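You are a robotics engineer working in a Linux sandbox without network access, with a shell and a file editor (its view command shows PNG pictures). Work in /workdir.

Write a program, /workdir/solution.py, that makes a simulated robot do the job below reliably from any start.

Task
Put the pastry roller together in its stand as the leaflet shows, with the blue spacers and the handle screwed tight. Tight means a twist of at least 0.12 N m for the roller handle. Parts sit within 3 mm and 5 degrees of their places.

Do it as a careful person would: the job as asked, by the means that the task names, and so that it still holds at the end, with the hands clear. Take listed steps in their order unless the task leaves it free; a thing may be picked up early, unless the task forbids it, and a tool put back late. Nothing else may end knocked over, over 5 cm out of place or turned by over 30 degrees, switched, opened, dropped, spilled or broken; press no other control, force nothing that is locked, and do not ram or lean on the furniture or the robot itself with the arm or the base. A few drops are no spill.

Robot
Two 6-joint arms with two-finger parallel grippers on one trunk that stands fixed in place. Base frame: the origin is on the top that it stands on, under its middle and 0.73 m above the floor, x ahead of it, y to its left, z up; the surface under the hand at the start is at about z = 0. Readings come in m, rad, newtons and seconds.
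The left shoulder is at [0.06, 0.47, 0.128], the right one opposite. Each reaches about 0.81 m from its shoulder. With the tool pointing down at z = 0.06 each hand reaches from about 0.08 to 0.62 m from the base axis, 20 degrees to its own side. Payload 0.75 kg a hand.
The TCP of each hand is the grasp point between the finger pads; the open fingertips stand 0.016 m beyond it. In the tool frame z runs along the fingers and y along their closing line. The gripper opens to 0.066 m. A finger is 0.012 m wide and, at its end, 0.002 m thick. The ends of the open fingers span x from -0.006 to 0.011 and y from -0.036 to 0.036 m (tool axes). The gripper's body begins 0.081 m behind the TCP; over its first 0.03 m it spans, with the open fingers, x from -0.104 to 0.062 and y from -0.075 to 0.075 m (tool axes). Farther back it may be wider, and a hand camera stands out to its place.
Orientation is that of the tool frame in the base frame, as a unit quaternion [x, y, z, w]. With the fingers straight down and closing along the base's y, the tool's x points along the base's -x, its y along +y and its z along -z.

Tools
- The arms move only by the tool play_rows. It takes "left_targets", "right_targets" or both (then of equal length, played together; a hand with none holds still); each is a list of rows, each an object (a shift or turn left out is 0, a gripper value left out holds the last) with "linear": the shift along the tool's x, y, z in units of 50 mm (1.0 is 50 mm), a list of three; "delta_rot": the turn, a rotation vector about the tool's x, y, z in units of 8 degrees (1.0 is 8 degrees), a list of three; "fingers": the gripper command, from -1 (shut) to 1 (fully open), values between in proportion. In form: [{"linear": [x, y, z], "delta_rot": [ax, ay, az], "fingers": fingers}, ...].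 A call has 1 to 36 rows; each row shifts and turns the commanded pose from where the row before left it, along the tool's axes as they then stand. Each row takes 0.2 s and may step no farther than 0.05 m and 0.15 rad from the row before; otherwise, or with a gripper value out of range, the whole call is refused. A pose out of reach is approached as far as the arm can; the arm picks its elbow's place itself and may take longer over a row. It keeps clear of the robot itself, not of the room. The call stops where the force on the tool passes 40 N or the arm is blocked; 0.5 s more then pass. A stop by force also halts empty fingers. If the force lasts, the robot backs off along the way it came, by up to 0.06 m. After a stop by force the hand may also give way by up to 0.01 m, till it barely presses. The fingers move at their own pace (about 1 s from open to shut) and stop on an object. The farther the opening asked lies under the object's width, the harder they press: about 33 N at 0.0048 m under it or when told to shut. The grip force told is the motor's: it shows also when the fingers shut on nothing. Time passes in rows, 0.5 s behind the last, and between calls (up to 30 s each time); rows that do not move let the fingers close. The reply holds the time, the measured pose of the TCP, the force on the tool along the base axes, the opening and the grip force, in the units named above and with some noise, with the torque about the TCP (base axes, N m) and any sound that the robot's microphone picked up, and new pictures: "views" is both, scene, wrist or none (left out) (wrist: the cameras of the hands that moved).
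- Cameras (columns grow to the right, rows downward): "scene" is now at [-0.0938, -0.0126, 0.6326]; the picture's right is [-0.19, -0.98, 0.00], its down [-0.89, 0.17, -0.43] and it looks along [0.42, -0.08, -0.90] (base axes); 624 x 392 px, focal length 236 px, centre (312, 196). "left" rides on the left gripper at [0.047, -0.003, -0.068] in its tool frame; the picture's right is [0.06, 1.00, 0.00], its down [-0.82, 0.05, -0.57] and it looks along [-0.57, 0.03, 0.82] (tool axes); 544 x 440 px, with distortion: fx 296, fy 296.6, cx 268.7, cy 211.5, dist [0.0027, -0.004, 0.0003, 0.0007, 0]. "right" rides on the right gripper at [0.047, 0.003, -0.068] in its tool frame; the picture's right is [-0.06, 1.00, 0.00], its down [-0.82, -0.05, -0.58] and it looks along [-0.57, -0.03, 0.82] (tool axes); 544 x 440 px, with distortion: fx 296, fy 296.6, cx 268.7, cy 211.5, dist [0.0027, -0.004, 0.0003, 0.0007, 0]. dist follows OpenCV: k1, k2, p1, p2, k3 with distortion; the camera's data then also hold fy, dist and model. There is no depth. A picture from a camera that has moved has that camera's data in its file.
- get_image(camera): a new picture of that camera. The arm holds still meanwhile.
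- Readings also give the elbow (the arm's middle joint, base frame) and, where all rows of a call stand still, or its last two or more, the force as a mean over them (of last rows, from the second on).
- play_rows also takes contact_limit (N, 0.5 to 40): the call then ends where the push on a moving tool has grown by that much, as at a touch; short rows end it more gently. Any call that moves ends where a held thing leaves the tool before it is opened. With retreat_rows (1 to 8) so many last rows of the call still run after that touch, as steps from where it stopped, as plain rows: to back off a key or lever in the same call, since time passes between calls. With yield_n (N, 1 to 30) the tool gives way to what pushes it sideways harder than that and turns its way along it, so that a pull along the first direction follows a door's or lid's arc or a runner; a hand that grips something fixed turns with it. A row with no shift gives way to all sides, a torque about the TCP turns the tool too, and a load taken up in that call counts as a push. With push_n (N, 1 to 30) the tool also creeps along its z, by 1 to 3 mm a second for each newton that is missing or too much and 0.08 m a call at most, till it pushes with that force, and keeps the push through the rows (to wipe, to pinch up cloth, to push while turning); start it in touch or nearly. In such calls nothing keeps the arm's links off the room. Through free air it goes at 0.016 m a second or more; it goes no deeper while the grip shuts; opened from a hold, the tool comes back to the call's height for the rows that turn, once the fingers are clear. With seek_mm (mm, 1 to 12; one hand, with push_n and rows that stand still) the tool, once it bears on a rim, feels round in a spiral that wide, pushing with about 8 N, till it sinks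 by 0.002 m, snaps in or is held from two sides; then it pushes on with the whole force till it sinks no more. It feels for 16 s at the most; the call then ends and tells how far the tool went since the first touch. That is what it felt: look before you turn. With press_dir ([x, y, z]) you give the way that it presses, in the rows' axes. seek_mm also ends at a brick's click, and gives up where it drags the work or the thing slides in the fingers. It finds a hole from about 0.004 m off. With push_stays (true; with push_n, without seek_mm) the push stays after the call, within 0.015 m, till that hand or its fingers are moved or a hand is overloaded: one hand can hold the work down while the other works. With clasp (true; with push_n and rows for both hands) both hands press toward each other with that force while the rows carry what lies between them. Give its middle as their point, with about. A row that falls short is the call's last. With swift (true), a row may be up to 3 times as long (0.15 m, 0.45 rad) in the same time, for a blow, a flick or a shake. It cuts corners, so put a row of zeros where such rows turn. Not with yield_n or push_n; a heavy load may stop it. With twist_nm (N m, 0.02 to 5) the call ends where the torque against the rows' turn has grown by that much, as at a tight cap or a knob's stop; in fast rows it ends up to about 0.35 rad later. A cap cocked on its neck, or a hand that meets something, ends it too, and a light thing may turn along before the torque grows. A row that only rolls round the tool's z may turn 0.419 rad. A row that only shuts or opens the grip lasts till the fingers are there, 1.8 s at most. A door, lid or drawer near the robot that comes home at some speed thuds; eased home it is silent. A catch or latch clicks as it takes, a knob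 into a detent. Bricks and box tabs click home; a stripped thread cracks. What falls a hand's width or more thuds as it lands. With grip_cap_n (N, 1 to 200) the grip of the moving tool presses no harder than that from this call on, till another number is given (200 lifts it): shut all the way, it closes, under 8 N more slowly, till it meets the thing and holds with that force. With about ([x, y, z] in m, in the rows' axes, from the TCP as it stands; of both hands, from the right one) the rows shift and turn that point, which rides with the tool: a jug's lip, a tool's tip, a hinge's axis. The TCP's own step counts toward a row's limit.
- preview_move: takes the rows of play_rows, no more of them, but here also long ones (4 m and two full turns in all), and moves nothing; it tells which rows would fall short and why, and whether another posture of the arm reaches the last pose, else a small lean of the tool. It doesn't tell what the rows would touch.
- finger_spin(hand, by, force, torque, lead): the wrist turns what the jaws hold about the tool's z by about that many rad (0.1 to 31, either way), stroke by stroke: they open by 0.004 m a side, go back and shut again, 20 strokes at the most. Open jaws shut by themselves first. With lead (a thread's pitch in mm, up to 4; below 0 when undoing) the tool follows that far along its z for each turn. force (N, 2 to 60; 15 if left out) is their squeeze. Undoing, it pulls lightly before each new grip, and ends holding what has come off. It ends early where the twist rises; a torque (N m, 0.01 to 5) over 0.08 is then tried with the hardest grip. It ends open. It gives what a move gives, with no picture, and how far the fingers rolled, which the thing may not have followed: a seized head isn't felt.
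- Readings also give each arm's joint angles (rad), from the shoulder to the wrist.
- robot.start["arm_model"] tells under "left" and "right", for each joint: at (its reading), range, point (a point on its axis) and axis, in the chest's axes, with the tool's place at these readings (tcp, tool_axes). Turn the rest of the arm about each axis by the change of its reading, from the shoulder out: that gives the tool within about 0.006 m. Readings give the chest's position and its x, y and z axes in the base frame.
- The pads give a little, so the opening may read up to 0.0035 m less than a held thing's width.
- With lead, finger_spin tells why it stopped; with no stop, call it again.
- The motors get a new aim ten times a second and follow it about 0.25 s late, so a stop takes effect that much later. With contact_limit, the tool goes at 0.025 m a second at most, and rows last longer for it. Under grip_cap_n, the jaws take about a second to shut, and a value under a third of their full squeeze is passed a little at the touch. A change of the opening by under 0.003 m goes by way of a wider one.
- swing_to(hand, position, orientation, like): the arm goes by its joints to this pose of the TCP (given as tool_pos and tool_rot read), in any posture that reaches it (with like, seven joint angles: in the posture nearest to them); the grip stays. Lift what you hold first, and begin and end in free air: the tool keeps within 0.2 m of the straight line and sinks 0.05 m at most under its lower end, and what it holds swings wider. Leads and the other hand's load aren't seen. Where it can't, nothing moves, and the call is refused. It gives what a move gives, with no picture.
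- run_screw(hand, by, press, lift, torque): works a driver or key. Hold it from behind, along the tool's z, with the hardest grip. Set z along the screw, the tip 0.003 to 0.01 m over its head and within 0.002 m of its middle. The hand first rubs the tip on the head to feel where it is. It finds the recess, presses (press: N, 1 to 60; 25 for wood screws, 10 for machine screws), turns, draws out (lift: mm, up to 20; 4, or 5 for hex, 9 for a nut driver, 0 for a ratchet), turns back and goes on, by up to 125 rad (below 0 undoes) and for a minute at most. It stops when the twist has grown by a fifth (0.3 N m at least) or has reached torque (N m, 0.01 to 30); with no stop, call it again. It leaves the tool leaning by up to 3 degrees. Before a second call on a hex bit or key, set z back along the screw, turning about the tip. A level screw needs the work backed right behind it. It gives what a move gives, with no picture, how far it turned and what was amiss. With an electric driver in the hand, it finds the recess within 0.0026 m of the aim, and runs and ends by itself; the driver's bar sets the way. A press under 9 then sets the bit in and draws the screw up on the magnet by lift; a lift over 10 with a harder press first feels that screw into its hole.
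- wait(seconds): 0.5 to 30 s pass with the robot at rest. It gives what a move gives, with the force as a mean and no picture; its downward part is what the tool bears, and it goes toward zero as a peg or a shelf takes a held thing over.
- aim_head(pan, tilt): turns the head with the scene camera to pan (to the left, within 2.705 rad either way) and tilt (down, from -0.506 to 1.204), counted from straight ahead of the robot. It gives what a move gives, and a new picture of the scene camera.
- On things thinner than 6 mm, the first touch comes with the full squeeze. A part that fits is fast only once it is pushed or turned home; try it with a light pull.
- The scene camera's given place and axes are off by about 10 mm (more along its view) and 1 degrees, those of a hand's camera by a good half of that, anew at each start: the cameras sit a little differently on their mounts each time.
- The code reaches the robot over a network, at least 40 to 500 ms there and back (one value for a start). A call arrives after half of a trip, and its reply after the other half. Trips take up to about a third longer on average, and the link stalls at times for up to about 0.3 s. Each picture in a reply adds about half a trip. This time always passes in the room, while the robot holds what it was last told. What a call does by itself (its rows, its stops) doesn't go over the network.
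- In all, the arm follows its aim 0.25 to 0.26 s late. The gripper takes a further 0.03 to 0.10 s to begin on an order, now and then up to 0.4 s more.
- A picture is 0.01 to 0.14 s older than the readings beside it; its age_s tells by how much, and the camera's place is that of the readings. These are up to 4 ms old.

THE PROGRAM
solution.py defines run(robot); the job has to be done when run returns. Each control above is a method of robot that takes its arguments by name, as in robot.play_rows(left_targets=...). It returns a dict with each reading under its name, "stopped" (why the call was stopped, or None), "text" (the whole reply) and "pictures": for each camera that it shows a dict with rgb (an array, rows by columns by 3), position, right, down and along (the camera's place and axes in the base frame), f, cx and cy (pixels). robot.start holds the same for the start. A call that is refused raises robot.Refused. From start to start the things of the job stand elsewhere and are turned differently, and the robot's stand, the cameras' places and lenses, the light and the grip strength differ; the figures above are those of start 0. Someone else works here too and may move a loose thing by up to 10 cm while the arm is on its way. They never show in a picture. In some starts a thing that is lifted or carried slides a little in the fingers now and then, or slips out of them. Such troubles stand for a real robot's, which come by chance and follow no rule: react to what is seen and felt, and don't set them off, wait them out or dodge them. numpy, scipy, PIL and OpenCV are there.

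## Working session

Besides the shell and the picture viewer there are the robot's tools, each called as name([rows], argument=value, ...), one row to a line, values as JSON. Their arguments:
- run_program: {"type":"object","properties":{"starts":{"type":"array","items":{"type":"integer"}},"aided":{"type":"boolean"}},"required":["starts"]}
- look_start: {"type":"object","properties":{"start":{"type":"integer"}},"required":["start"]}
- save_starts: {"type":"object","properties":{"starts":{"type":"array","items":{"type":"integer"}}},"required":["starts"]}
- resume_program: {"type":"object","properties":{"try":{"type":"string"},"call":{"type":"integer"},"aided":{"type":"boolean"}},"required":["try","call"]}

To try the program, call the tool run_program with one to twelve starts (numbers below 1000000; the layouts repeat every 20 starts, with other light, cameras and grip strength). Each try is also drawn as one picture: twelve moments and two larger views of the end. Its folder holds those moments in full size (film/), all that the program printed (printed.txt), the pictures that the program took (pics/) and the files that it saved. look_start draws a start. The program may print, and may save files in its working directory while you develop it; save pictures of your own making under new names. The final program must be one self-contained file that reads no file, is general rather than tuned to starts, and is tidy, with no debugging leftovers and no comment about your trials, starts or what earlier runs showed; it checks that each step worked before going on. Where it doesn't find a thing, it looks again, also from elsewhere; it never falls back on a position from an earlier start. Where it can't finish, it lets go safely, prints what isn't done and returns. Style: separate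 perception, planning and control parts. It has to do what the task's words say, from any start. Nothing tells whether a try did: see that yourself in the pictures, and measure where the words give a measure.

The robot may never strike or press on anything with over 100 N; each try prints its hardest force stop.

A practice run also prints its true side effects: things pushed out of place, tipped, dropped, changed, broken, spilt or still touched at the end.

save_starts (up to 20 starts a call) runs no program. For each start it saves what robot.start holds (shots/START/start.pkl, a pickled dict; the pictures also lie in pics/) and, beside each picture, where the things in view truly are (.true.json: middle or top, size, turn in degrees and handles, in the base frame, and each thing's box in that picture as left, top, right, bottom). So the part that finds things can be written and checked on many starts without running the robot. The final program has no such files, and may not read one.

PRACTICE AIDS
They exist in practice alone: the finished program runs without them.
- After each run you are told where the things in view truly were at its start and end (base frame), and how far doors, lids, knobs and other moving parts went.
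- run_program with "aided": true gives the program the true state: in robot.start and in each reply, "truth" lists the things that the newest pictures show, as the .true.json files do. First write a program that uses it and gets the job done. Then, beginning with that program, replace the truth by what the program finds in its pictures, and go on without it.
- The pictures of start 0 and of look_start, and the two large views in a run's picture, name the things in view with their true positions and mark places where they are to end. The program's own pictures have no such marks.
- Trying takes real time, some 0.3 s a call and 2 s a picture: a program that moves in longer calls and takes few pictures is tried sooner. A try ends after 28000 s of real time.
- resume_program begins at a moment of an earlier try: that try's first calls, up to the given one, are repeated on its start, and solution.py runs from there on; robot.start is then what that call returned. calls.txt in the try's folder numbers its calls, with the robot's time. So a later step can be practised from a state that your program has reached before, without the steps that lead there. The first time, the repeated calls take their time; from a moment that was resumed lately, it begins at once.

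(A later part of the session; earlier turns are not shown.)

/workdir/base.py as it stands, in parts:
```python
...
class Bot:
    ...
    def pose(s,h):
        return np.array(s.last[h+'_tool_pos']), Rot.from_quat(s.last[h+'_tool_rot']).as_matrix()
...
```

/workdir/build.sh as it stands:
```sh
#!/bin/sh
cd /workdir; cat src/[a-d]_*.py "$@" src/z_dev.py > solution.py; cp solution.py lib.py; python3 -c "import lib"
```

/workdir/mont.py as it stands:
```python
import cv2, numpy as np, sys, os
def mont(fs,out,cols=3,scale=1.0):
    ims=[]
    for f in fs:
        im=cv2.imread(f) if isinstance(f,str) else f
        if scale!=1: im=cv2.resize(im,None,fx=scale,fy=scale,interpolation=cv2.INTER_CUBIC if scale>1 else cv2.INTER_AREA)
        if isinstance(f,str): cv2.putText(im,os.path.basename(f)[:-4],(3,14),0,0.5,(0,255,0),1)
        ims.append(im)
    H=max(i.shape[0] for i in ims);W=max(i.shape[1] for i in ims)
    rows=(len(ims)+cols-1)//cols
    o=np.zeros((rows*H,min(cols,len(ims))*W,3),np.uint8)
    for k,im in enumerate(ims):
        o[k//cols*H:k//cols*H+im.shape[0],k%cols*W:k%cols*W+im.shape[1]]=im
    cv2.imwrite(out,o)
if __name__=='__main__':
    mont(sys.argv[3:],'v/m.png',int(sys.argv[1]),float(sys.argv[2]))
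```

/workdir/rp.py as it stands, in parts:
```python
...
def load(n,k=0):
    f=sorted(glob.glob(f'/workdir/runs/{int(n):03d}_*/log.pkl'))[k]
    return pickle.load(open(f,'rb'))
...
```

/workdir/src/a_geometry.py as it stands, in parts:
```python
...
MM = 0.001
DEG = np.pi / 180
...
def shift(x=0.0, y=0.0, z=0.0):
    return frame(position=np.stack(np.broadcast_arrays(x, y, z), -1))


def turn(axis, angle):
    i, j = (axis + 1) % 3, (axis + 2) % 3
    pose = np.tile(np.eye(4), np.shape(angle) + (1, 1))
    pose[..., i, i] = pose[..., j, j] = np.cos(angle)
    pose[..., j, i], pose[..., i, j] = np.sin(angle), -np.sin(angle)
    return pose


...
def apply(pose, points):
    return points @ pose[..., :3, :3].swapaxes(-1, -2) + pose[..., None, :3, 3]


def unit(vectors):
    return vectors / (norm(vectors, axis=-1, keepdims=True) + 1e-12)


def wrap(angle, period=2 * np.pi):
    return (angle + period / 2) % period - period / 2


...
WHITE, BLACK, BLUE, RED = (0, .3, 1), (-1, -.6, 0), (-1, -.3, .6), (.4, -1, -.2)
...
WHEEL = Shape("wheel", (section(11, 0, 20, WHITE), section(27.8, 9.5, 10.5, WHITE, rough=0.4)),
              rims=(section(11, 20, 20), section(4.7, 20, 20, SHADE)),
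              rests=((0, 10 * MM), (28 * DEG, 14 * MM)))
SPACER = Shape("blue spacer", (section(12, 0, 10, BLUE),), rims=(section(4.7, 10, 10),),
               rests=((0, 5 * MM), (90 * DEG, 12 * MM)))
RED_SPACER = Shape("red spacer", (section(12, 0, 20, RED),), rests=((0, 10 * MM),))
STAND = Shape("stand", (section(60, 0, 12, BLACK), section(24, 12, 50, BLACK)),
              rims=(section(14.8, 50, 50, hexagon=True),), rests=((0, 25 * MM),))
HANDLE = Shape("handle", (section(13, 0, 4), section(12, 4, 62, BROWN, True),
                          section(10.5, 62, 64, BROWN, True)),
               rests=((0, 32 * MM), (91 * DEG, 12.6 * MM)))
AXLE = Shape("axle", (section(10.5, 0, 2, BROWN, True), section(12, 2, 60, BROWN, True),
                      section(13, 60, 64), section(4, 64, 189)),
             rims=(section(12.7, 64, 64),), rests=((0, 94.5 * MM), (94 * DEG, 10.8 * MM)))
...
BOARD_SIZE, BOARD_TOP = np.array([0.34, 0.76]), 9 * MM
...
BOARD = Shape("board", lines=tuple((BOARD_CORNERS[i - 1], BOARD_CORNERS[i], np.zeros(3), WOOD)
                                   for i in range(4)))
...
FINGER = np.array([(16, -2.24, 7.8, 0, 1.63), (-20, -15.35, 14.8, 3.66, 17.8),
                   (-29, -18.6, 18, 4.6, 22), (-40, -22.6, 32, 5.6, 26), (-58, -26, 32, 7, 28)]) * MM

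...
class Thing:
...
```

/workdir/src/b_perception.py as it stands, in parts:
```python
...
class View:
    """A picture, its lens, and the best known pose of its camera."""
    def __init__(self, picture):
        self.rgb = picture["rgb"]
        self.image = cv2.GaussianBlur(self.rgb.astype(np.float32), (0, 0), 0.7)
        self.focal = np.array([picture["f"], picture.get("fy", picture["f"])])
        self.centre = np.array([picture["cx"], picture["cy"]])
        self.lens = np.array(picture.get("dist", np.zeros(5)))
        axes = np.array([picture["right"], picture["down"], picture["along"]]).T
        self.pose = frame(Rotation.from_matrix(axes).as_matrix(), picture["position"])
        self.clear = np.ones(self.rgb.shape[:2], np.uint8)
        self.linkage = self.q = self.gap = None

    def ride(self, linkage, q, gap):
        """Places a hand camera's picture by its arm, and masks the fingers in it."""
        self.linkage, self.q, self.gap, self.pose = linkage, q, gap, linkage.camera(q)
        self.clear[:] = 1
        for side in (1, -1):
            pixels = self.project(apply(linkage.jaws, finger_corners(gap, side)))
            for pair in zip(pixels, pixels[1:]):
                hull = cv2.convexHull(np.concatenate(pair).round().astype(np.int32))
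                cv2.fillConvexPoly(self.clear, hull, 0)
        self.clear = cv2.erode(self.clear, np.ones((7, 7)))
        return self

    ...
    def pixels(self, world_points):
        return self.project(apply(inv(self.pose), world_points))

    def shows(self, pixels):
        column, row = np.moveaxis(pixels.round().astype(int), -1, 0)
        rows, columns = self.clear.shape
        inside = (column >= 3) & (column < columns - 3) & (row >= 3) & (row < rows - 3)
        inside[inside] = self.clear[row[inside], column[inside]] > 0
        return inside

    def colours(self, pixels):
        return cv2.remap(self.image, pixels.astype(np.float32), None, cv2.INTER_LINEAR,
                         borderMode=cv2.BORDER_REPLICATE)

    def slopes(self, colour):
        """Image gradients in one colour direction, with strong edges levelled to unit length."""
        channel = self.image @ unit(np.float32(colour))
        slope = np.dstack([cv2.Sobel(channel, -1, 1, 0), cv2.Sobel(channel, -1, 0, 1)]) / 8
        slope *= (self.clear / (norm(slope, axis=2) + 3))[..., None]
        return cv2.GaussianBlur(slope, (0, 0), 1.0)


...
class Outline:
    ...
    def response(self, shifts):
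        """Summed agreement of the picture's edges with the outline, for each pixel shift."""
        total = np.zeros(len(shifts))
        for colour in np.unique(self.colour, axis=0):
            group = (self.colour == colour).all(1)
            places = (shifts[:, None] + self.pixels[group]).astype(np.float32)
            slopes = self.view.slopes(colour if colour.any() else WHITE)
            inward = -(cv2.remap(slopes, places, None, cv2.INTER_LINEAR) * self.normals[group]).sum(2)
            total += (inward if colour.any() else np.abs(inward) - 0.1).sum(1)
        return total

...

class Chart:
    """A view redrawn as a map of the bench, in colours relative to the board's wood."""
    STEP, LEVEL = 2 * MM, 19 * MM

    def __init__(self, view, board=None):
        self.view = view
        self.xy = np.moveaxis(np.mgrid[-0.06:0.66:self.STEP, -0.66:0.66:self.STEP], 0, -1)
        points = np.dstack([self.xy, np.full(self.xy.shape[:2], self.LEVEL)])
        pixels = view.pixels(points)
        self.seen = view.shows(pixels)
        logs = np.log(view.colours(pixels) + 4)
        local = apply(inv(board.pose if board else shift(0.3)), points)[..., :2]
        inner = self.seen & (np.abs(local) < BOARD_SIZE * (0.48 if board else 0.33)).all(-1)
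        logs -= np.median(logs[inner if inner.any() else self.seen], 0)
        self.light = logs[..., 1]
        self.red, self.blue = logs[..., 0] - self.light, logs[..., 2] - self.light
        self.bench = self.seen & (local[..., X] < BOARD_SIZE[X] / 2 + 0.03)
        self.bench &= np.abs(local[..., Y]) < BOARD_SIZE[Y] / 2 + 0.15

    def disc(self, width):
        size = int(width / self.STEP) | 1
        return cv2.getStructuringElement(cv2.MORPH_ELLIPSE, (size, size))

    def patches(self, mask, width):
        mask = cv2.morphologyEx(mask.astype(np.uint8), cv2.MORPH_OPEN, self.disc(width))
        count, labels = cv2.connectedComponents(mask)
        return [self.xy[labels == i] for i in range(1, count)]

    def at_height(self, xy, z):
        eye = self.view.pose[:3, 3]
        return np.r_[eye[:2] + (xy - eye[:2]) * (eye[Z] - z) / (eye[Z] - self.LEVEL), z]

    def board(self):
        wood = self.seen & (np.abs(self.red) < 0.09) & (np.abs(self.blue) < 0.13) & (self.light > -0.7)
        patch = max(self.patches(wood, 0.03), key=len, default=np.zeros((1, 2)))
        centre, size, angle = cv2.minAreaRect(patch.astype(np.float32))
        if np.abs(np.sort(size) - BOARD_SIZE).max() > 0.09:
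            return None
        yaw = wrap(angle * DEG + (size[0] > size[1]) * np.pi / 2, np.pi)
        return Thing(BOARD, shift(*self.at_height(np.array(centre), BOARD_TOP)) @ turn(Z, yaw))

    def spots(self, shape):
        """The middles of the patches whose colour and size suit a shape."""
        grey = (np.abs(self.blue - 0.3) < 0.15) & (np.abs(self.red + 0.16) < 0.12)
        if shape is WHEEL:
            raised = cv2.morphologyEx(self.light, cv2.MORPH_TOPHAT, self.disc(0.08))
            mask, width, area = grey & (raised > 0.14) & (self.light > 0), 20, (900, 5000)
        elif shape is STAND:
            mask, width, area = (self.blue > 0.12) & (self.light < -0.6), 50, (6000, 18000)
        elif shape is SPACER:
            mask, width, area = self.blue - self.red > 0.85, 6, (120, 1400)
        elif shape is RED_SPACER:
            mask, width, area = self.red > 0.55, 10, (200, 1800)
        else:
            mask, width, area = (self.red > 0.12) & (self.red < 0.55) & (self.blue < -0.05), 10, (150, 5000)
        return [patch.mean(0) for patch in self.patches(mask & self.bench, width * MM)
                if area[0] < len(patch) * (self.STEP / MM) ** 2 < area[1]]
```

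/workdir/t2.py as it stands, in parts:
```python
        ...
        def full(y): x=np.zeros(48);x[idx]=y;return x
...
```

View /workdir/v/a.png

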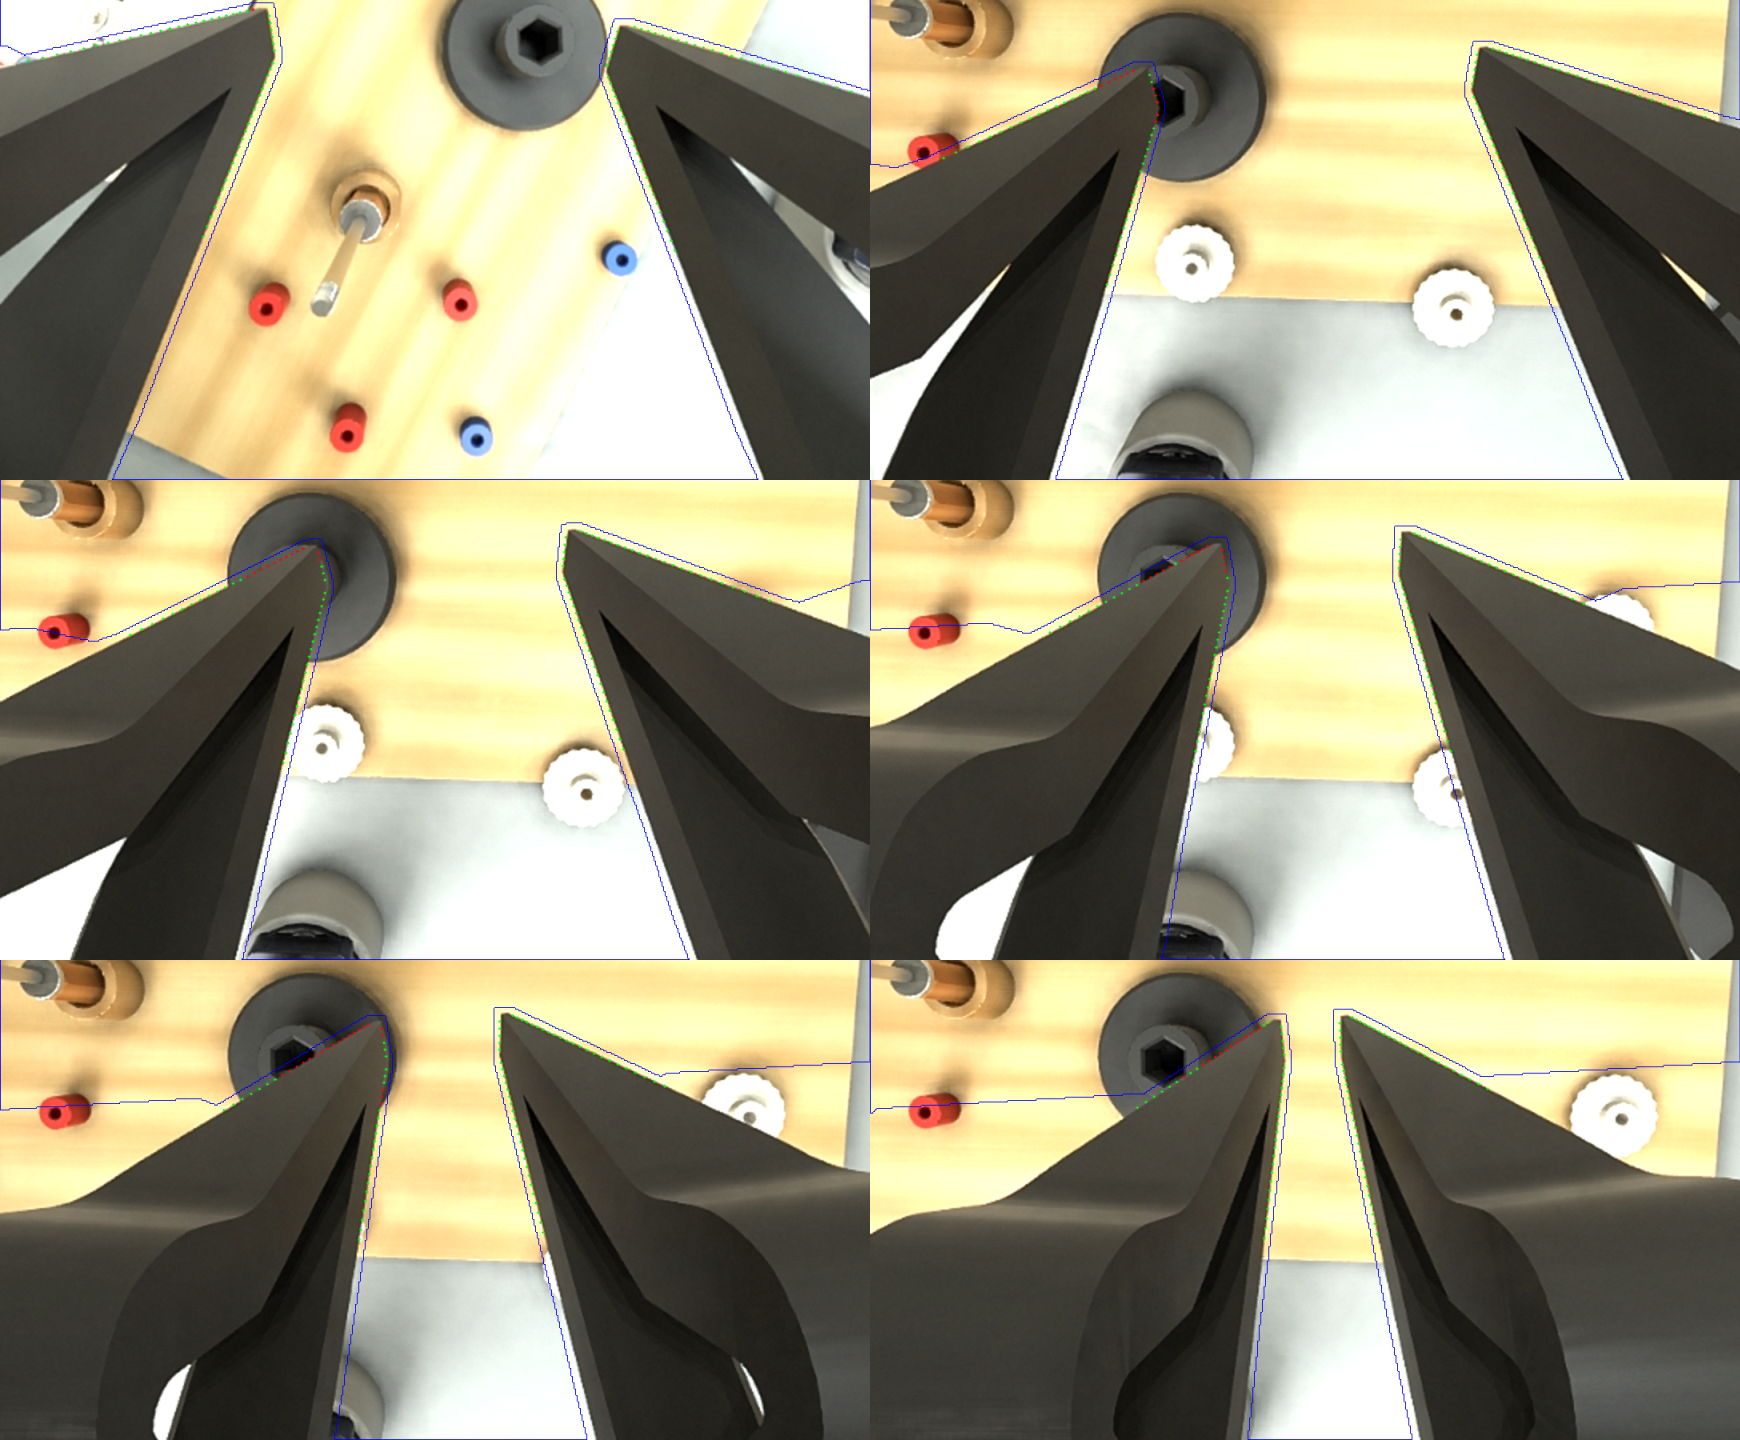

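```bash
cd /workdir; python3 - <<'E'
s=open('src/a_geometry.py').read()
s=s.replace("(-29, -18.6, 18, 4.6, 22), (-40, -22.6, 32, 5.6, 26), (-58, -26, 32, 7, 28)]) * MM","(-40, -22.6, 20, 5.6, 27), (-58, -26, 26, 7, 28)]) * MM")
open('src/a_geometry.py','w').write(s)
s=open('src/b_perception.py').read()
s=s.replace("""        self.linkage = self.q = self.gap = None
""","""        self.linkage = self.q = self.gap = None
        self.known_slopes = {}
""")
s=s.replace("""        self.clear[:] = 1
        for side""","""        self.clear[:], self.known_slopes = 1, {}
        for side""")
s=s.replace("""        channel = self.image @ unit(np.float32(colour))
        slope = np.dstack([cv2.Sobel(channel, -1, 1, 0), cv2.Sobel(channel, -1, 0, 1)]) / 8
        slope *= (self.clear / (norm(slope, axis=2) + 3))[..., None]
        return cv2.GaussianBlur(slope, (0, 0), 1.0)
""","""        if colour not in self.known_slopes:
            channel = self.image @ unit(np.float32(colour))
            slope = np.dstack([cv2.Sobel(channel, -1, 1, 0), cv2.Sobel(channel, -1, 0, 1)]) / 8
            slope *= (self.clear / (norm(slope, axis=2) + 3))[..., None]
            self.known_slopes[colour] = cv2.GaussianBlur(slope, (0, 0), 1.0)
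        return self.known_slopes[colour]
""")
s=s.replace("self.view.slopes(colour if colour.any() else WHITE)","self.view.slopes(tuple(colour) if colour.any() else WHITE)")
open('src/b_perception.py','w').write(s)
E
./build.sh exp1.py
python3 - <<'E'
import json,glob,numpy as np
for i in range(20):
    T={}
    for f in glob.glob(f'/workdir/shots/{i}/pics/*.true.json'):
        d=json.load(open(f))
        d=d if isinstance(d,list) else d.get('things',d)
        for t in d: T[(t['name'],tuple(t['centre']))]=t
    b=[np.array(k[1]) for k in T if 'board' in k[0]][0]
    print(i,b[:2],' '.join(f"{k[0].split()[-1][0] if 'blue' not in k[0] else 'b'}({(k[1][0]-b[0])*1000:.0f},{(k[1][1]-b[1])*1000:.0f})" for k in sorted(T) if k[0] in('fluted wheel','blue spacer','roller handle')),[k[0] for k in T if not any(w in k[0] for w in('roller','spacer','wheel'))])
E
```

```text
0 [0.25 0.  ] b(-144,6) b(-139,81) b(119,190) w(-183,-147) w(-131,-308) w(-15,-330) w(24,-146) h(144,-84) []
1 [0.35 0.  ] b(-157,99) b(-43,-113) b(76,190) w(-149,-185) w(-37,-274) w(104,-34) w(109,72) h(93,-143) []
2 [0.3  0.05] b(-159,-110) b(-155,-49) b(95,70) w(-165,-219) w(-84,115) w(46,-314) w(120,11) h(128,-298) []
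3 [ 0.3  -0.05] b(-113,296) b(-61,98) b(115,-17) w(-150,-280) w(-39,-282) w(59,-320) w(128,-179) h(-157,-159) []
4 [0.3  0.05] b(-149,90) b(-122,221) b(135,124) w(-153,-171) w(35,-286) w(103,-34) w(103,53) h(-48,-275) []
5 [ 0.35 -0.1 ] b(-144,148) b(-120,70) b(-106,339) w(-158,-247) w(85,-313) w(95,66) w(117,-61) h(29,-125) []
6 [0.3 0. ] b(-154,105) b(-118,269) b(138,-95) w(-168,-196) w(-140,-9) w(-56,-300) w(127,-177) h(126,-278) []
7 [ 0.3  -0.05] b(-143,-103) b(-42,227) b(37,200) w(-156,-272) w(-32,-165) w(69,-286) w(119,35) h(32,-168) []
8 [0.3 0. ] b(-155,10) b(18,277) b(128,144) w(-169,-243) w(-117,-142) w(33,-315) w(100,-80) h(137,14) []Traceback (most recent call last):
  File "<stdin>", line 8, in <module>
IndexError: list index out of range
```

```bash
cd /workdir; python3 - <<'E'
s=open('src/b_perception.py').read()
a=s.index("    def spots(self, shape):")
s=s[:a]+'''    def spots(self, shape):
        """The middles of the patches whose colour and size suit a shape."""
        if shape is WHEEL:
            raised = cv2.morphologyEx(self.light + 0.5 * self.blue, cv2.MORPH_TOPHAT, self.disc(0.075))
            mask, width, area = (self.red < -0.04) & (raised > 0.14) & (self.light > 0), 20, (900, 5000)
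        elif shape is STAND:
            mask, width, area = (self.blue > 0.12) & (self.light < -0.6) & self.inner, 50, (6000, 18000)
        elif shape is SPACER:
            mask, width, area = (self.blue - self.red > 0.85) & (self.light < -0.2), 6, (120, 1400)
        elif shape is RED_SPACER:
            mask, width, area = self.red > 0.55, 10, (200, 1800)
        else:
            mask, width, area = (self.red > 0.12) & (self.red < 0.55) & (self.blue < 0.05), 8, (150, 5000)
        return [patch.mean(0) for patch in self.patches(mask & self.bench, width * MM)
                if area[0] < len(patch) * (self.STEP / MM) ** 2 < area[1]]
'''
s=s.replace("""        inner = self.seen & (np.abs(local) < BOARD_SIZE * (0.48 if board else 0.33)).all(-1)
        logs -= np.median(logs[inner if inner.any() else self.seen], 0)
""","""        self.inner = self.seen & (np.abs(local) < BOARD_SIZE * (0.48 if board else 0.33)).all(-1)
        logs -= np.median(logs[self.inner if self.inner.any() else self.seen], 0)
""")
s=s.replace("(local[..., X] < BOARD_SIZE[X] / 2 + 0.03)","(local[..., X] < BOARD_SIZE[X] / 2 + 0.005)")
open('src/b_perception.py','w').write(s)
E
./build.sh exp1.py
cat > o4.py <<'E'
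from rp import *
import json
ims=[]
for i in range(20):
    s=pickle.load(open(f'shots/{i}/start.pkl','rb'));v=View(s['pictures']['scene'])
    b=Chart(v).board()
    if b is None: print(i,'no board');continue
    ch=Chart(v,b);im=v.rgb[...,::-1].copy();o=[]
    for sh,col in((STAND,(255,255,255)),(WHEEL,(0,160,0)),(SPACER,(0,255,255)),(RED_SPACER,(255,255,0)),(HANDLE,(255,0,255))):
        sp=ch.spots(sh);o.append(len(sp))
        for xy in sp: cv2.circle(im,tuple(v.pixels(np.r_[xy,ch.LEVEL][None])[0].astype(int)),9,col,1)
    print(i,o);ims.append(im[30:330,40:580])
mont(ims,'v/a.png',4,.9)
E
python3 o4.py
```

```text
0 [1, 5, 1, 3, 3]
1 [1, 6, 3, 3, 3]
2 [1, 5, 3, 3, 3]
3 [1, 3, 3, 3, 3]
4 [1, 3, 3, 3, 3]
5 [1, 5, 3, 3, 2]
6 [1, 4, 3, 3, 3]
7 [1, 4, 3, 3, 3]
8 [1, 8, 3, 3, 3]
9 [1, 6, 3, 3, 3]
10 [1, 5, 3, 3, 3]
11 [1, 5, 3, 3, 3]
12 [1, 5, 3, 3, 3]
13 [1, 3, 3, 3, 3]
14 [1, 5, 3, 3, 3]
15 [1, 7, 3, 3, 3]
16 [1, 5, 3, 3, 3]
17 [1, 5, 3, 3, 3]
18 [1, 5, 3, 3, 2]
19 [1, 4, 4, 3, 2]
```

View /workdir/v/a.png

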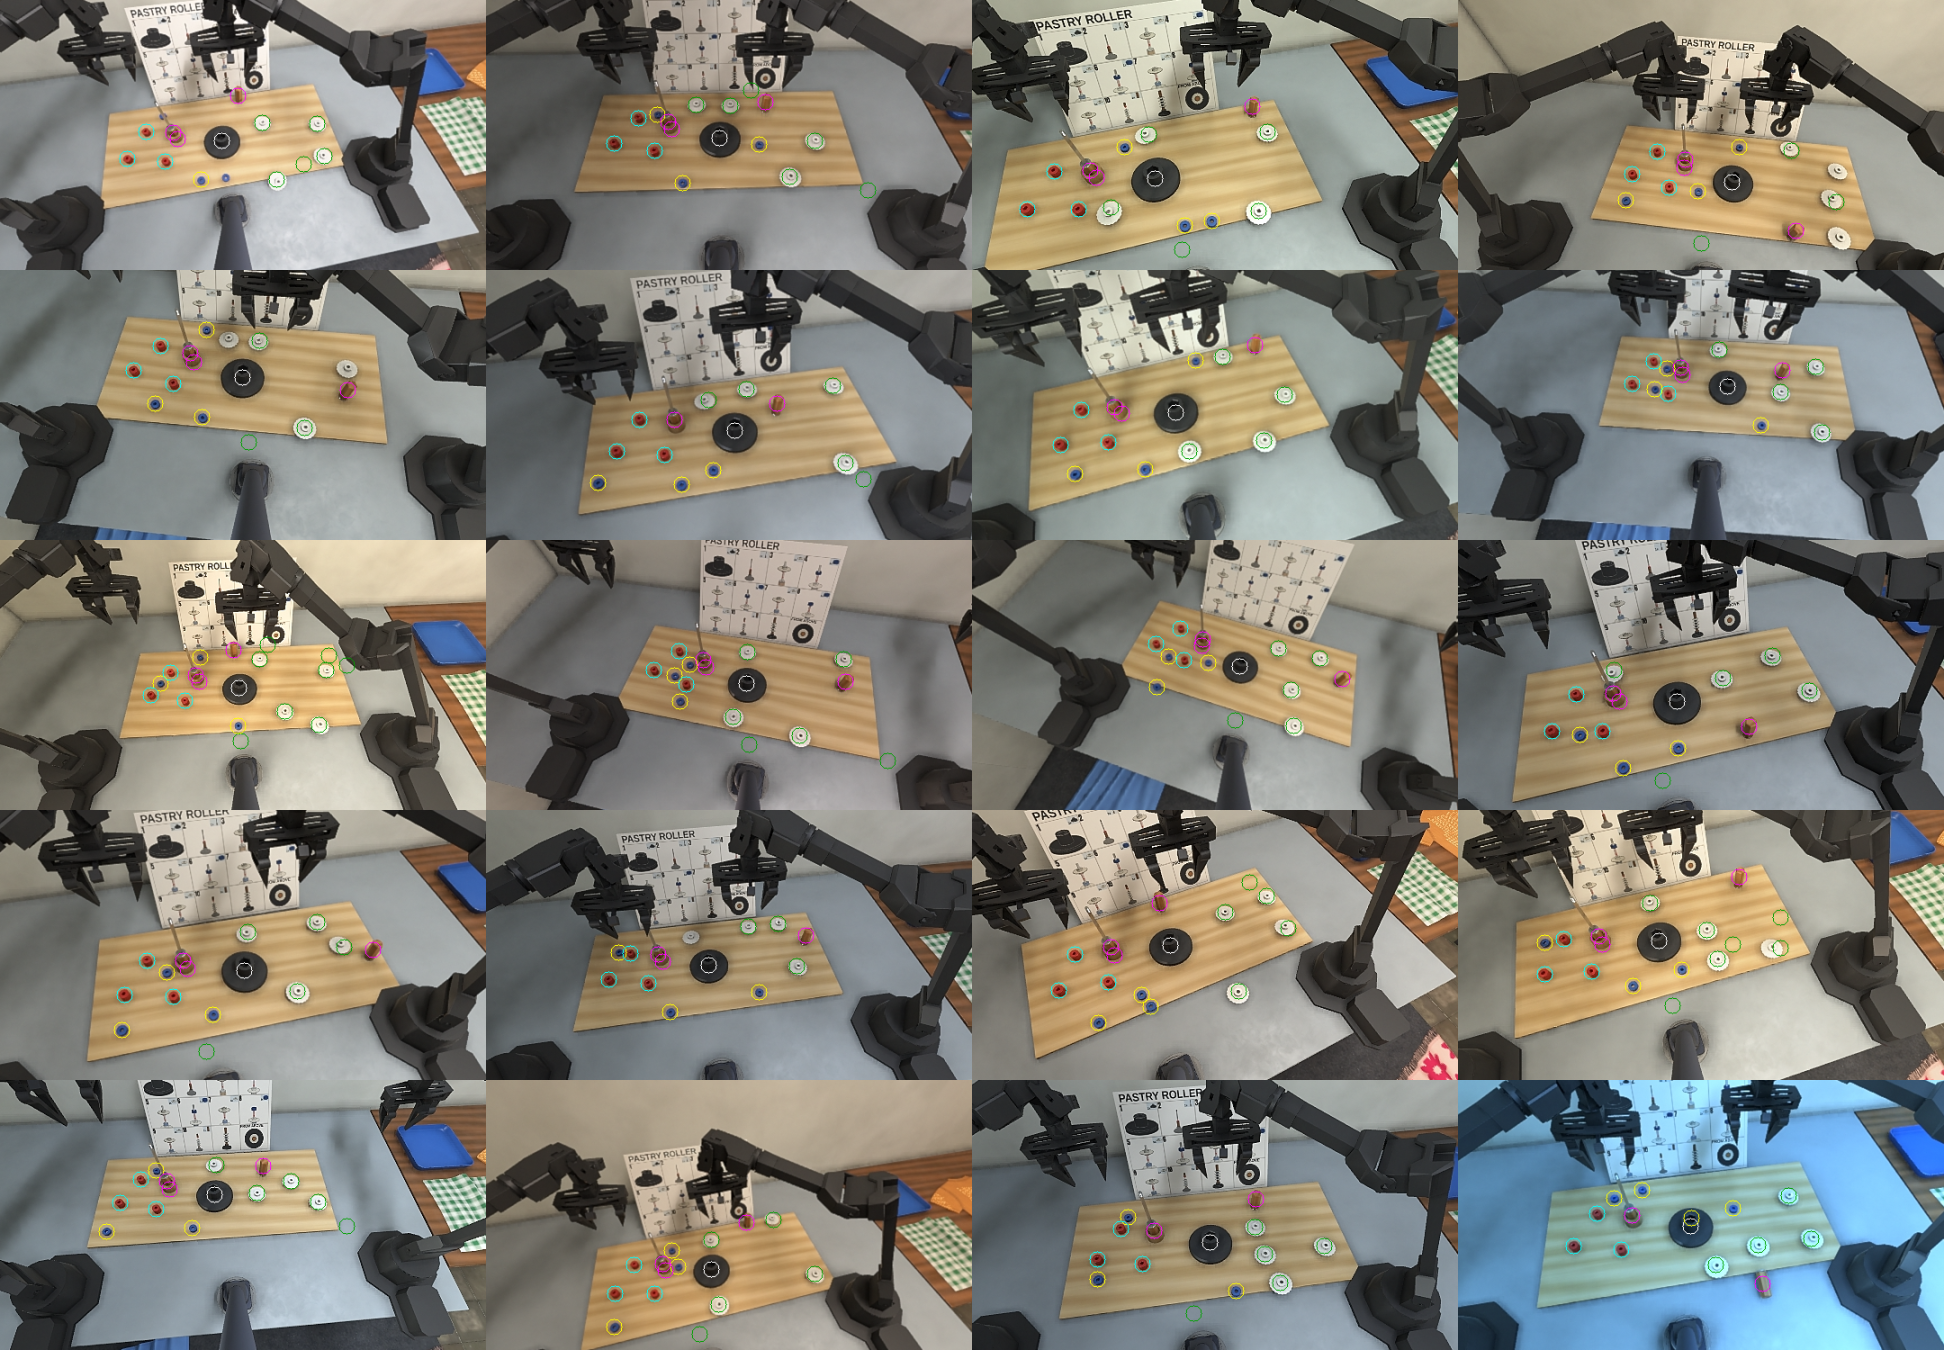

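```bash
cd /workdir; python3 - <<'E'
s=open('src/b_perception.py').read()
a=s.index("class Chart:")
s=s[:a]+'''class Chart:
    """A view redrawn as a map of the bench, in log colours relative to the board's wood."""
    STEP, LEVEL = 2 * MM, 19 * MM
    # How each shape stands out: weights of red, green and blue, its core's width, its rim's radius.
    MARKS = {WHEEL: ((.6, .4, 1), 36, 42), SPACER: ((-.8, 0, .8), 14, 22),
             RED_SPACER: ((1, -1, 0), 14, 27), STAND: ((-.7, 0, 0), 80, 78),
             HANDLE: ((1.5, -1.9, -.2), 16, 46), AXLE: ((1.5, -1.9, -.2), 16, 46)}

    def __init__(self, view, board=None):
        self.view = view
        self.xy = np.moveaxis(np.mgrid[-0.1:0.66:self.STEP, -0.66:0.66:self.STEP], 0, -1)
        points = np.dstack([self.xy, np.full(self.xy.shape[:2], self.LEVEL)])
        pixels = view.pixels(points)
        self.seen = view.shows(pixels)
        local = apply(inv(board.pose if board else shift(0.3)), points)[..., :2]
        inner = self.seen & (np.abs(local) < BOARD_SIZE * (0.48 if board else 0.33)).all(-1)
        self.logs = np.log(view.colours(pixels) + 4)
        self.logs -= np.median(self.logs[inner], 0) if inner.any() else self.logs
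        self.logs[~self.seen] = 0
        self.bench = self.seen & (local[..., X] < BOARD_SIZE[X] / 2)
        self.bench &= np.abs(local[..., Y]) < BOARD_SIZE[Y] / 2 + 0.12

    def at_height(self, xy, z):
        eye = self.view.pose[:3, 3]
        return np.r_[eye[:2] + (xy - eye[:2]) * (eye[Z] - z) / (eye[Z] - self.LEVEL), z]

    def board(self):
        tint = np.abs(self.logs - self.logs[..., 1:2])
        wood = self.seen & (tint < (0.09, 1, 0.13)).all(-1) & (self.logs[..., 1] > -0.7)
        wood = cv2.morphologyEx(wood.astype(np.uint8), cv2.MORPH_OPEN, np.ones((13, 13)))
        count, labels = cv2.connectedComponents(wood)
        patch = max((self.xy[labels == i] for i in range(1, count)), key=len, default=np.zeros((1, 2)))
        centre, size, angle = cv2.minAreaRect(patch.astype(np.float32))
        if np.abs(np.sort(size) - BOARD_SIZE).max() > 0.09:
            return None
        yaw = wrap(angle * DEG + (size[0] > size[1]) * np.pi / 2, np.pi)
        return Thing(BOARD, shift(*self.at_height(np.array(centre), BOARD_TOP)) @ turn(Z, yaw))

    def spots(self, shape):
        """The places that stand out from all around them as the shape would, the clearest first."""
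        weights, core, rim = self.MARKS[shape]
        mark = self.logs @ np.float32(weights)
        soft = cv2.blur(mark, (5, 5))
        steps = turn(Z, np.arange(8) * 45 * DEG)[:, :2, X] * rim * MM / self.STEP
        around = np.sort([np.roll(soft, step, (0, 1)) for step in steps.round().astype(int)], 0)
        score = (cv2.blur(mark, (int(core * MM / self.STEP) | 1,) * 2) - around[-2]) * self.bench
        peaks = (score == cv2.dilate(score, np.ones((int(1.6 * rim * MM / self.STEP) | 1,) * 2)))
        peaks &= score > 0.12
        self.scores = np.sort(score[peaks])[::-1]
        return self.xy[peaks][np.argsort(-score[peaks])]
'''
open('src/b_perception.py','w').write(s)
E
./build.sh exp1.py
cat > o4.py <<'E'
from rp import *
import json
ims=[]
for i in range(20):
    s=pickle.load(open(f'shots/{i}/start.pkl','rb'));v=View(s['pictures']['scene'])
    b=Chart(v).board()
    if b is None: print(i,'no board');continue
    ch=Chart(v,b);im=v.rgb[...,::-1].copy();o=[];kn=[np.zeros(2)]
    for sh,n,col in((STAND,1,(255,255,255)),(RED_SPACER,3,(255,255,0)),(WHEEL,4,(0,160,0)),(SPACER,3,(0,255,255)),(HANDLE,2,(255,0,255))):
        sp=ch.spots(sh);ok=np.array([min(norm(x-k) for k in kn)>.02 and (sh is not STAND or norm(x-b.pose[:2,3])<.2) for x in sp]);sp=sp[ok];o.append(ch.scores[ok][:n+2])
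        for xy in sp[:n]: cv2.circle(im,tuple(v.pixels(np.r_[xy,ch.LEVEL][None])[0].astype(int)),9,col,1);kn.append(xy)
    print(i,*o);ims.append(im[30:330,40:580])
mont(ims,'v/a.png',4,.9)
E
python3 o4.py
```

```text
0 [0.89 0.14 0.12] [0.99 0.97 0.93 0.24 0.24] [0.61 0.59 0.48 0.47 0.33 0.23] [0.81 0.62 0.43 0.21] [0.88 0.81 0.67 0.57]
1 [0.89 0.16] [1.01 0.94 0.92 0.23 0.19] [0.85 0.79 0.79 0.73 0.36 0.28] [0.93 0.85 0.8  0.41 0.29] [0.89 0.75 0.72 0.67]
2 [0.93 0.17 0.13] [1.06 1.06 1.04 0.22 0.19] [0.7  0.65 0.63 0.63 0.39 0.2 ] [1.06 0.87 0.74 0.27] [0.92 0.83 0.63 0.53]
3 [0.94 0.16 0.15] [1.   0.99 0.95 0.19 0.16] [0.7  0.66 0.44 0.4  0.37 0.22] [0.99 0.98 0.87 0.21] [1.   0.9  0.71 0.64]
4 [0.94 0.17 0.17] [1.03 1.   0.96 0.2  0.18] [0.81 0.63 0.63 0.5  0.47 0.45] [1.12 1.04 1.01 0.23] [0.88 0.75 0.58 0.32]
5 [0.93 0.19 0.13] [1.02 1.   0.95 0.2  0.19] [0.78 0.71 0.7  0.62 0.25 0.2 ] [1.09 1.03 1.   0.25] [0.85 0.69 0.63 0.4 ]
6 [0.9  0.16] [0.99 0.98 0.94 0.21 0.19] [0.78 0.75 0.71 0.7  0.3  0.28] [1.19 0.95 0.92 0.25] [0.78 0.67 0.53 0.37]
7 [0.95 0.23] [1.   0.94 0.91 0.2  0.19] [0.71 0.67 0.63 0.51 0.46 0.2 ] [1.01 0.97 0.91 0.23] [0.88 0.74 0.72 0.52]
8 [0.88 0.17 0.14] [0.97 0.91 0.89 0.23 0.19] [0.72 0.64 0.56 0.54 0.45 0.3 ] [0.94 0.9  0.83 0.17] [0.81 0.68 0.55 0.35]
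9 [0.94 0.25] [0.99 0.96 0.93 0.23 0.19] [0.83 0.75 0.71 0.65 0.36 0.35] [0.91 0.88 0.83 0.21] [0.91 0.8  0.68 0.53]
10 [0.94 0.18] [0.92 0.88 0.87 0.25 0.16] [0.69 0.64 0.63 0.61 0.25 0.21] [0.9  0.9  0.75 0.21] [0.87 0.84 0.6  0.5 ]
11 [0.98 0.19 0.13] [1.1  1.04 1.02 0.18 0.18] [0.84 0.64 0.56 0.5  0.41 0.31] [0.98 0.89 0.87 0.16] [0.93 0.81 0.78 0.69]
12 [0.95 0.23 0.14] [1.09 1.05 0.97 0.25 0.18] [0.61 0.6  0.52 0.47 0.46 0.2 ] [1.04 1.01 0.92 0.25] [0.95 0.9  0.76 0.54]
13 [0.94 0.16 0.12] [1.03 0.97 0.89 0.23 0.2 ] [0.68 0.64 0.57 0.52 0.31 0.21] [1.09 0.95 0.88 0.25] [0.89 0.81 0.58 0.5 ]
14 [0.94 0.19 0.16] [1.04 1.03 0.98 0.24 0.21] [0.58 0.5  0.5  0.49 0.46 0.44] [1.02 0.92 0.62 0.26] [0.98 0.9  0.7  0.55]
15 [0.88 0.16] [1.06 1.05 0.95 0.2  0.2 ] [0.72 0.6  0.59 0.52 0.28 0.25] [1.01 0.95 0.82 0.24] [0.95 0.74 0.64 0.37]
16 [0.92 0.19 0.14] [0.99 0.96 0.96 0.2  0.19] [0.65 0.53 0.49 0.47 0.22 0.19] [0.98 0.93 0.89 0.41 0.41] [0.89 0.84 0.7  0.69]
17 [0.91 0.2 ] [1.02 0.96 0.89 0.23 0.16] [0.74 0.64 0.56 0.46 0.44 0.17] [0.96 0.87 0.85 0.21] [0.89 0.8  0.76 0.6 ]
18 [0.92 0.16] [1.04 0.99 0.94 0.2  0.18] [0.78 0.73 0.73 0.64 0.36 0.31] [1.12 1.08 0.68 0.27] [0.84 0.72 0.55 0.31]
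19 [0.96 0.16 0.14] [0.97 0.95 0.86 0.35 0.18] [0.48 0.44 0.4  0.38 0.26 0.22] [1.14 1.08 0.97 0.31 0.28] [0.83 0.81 0.47 0.35]
```

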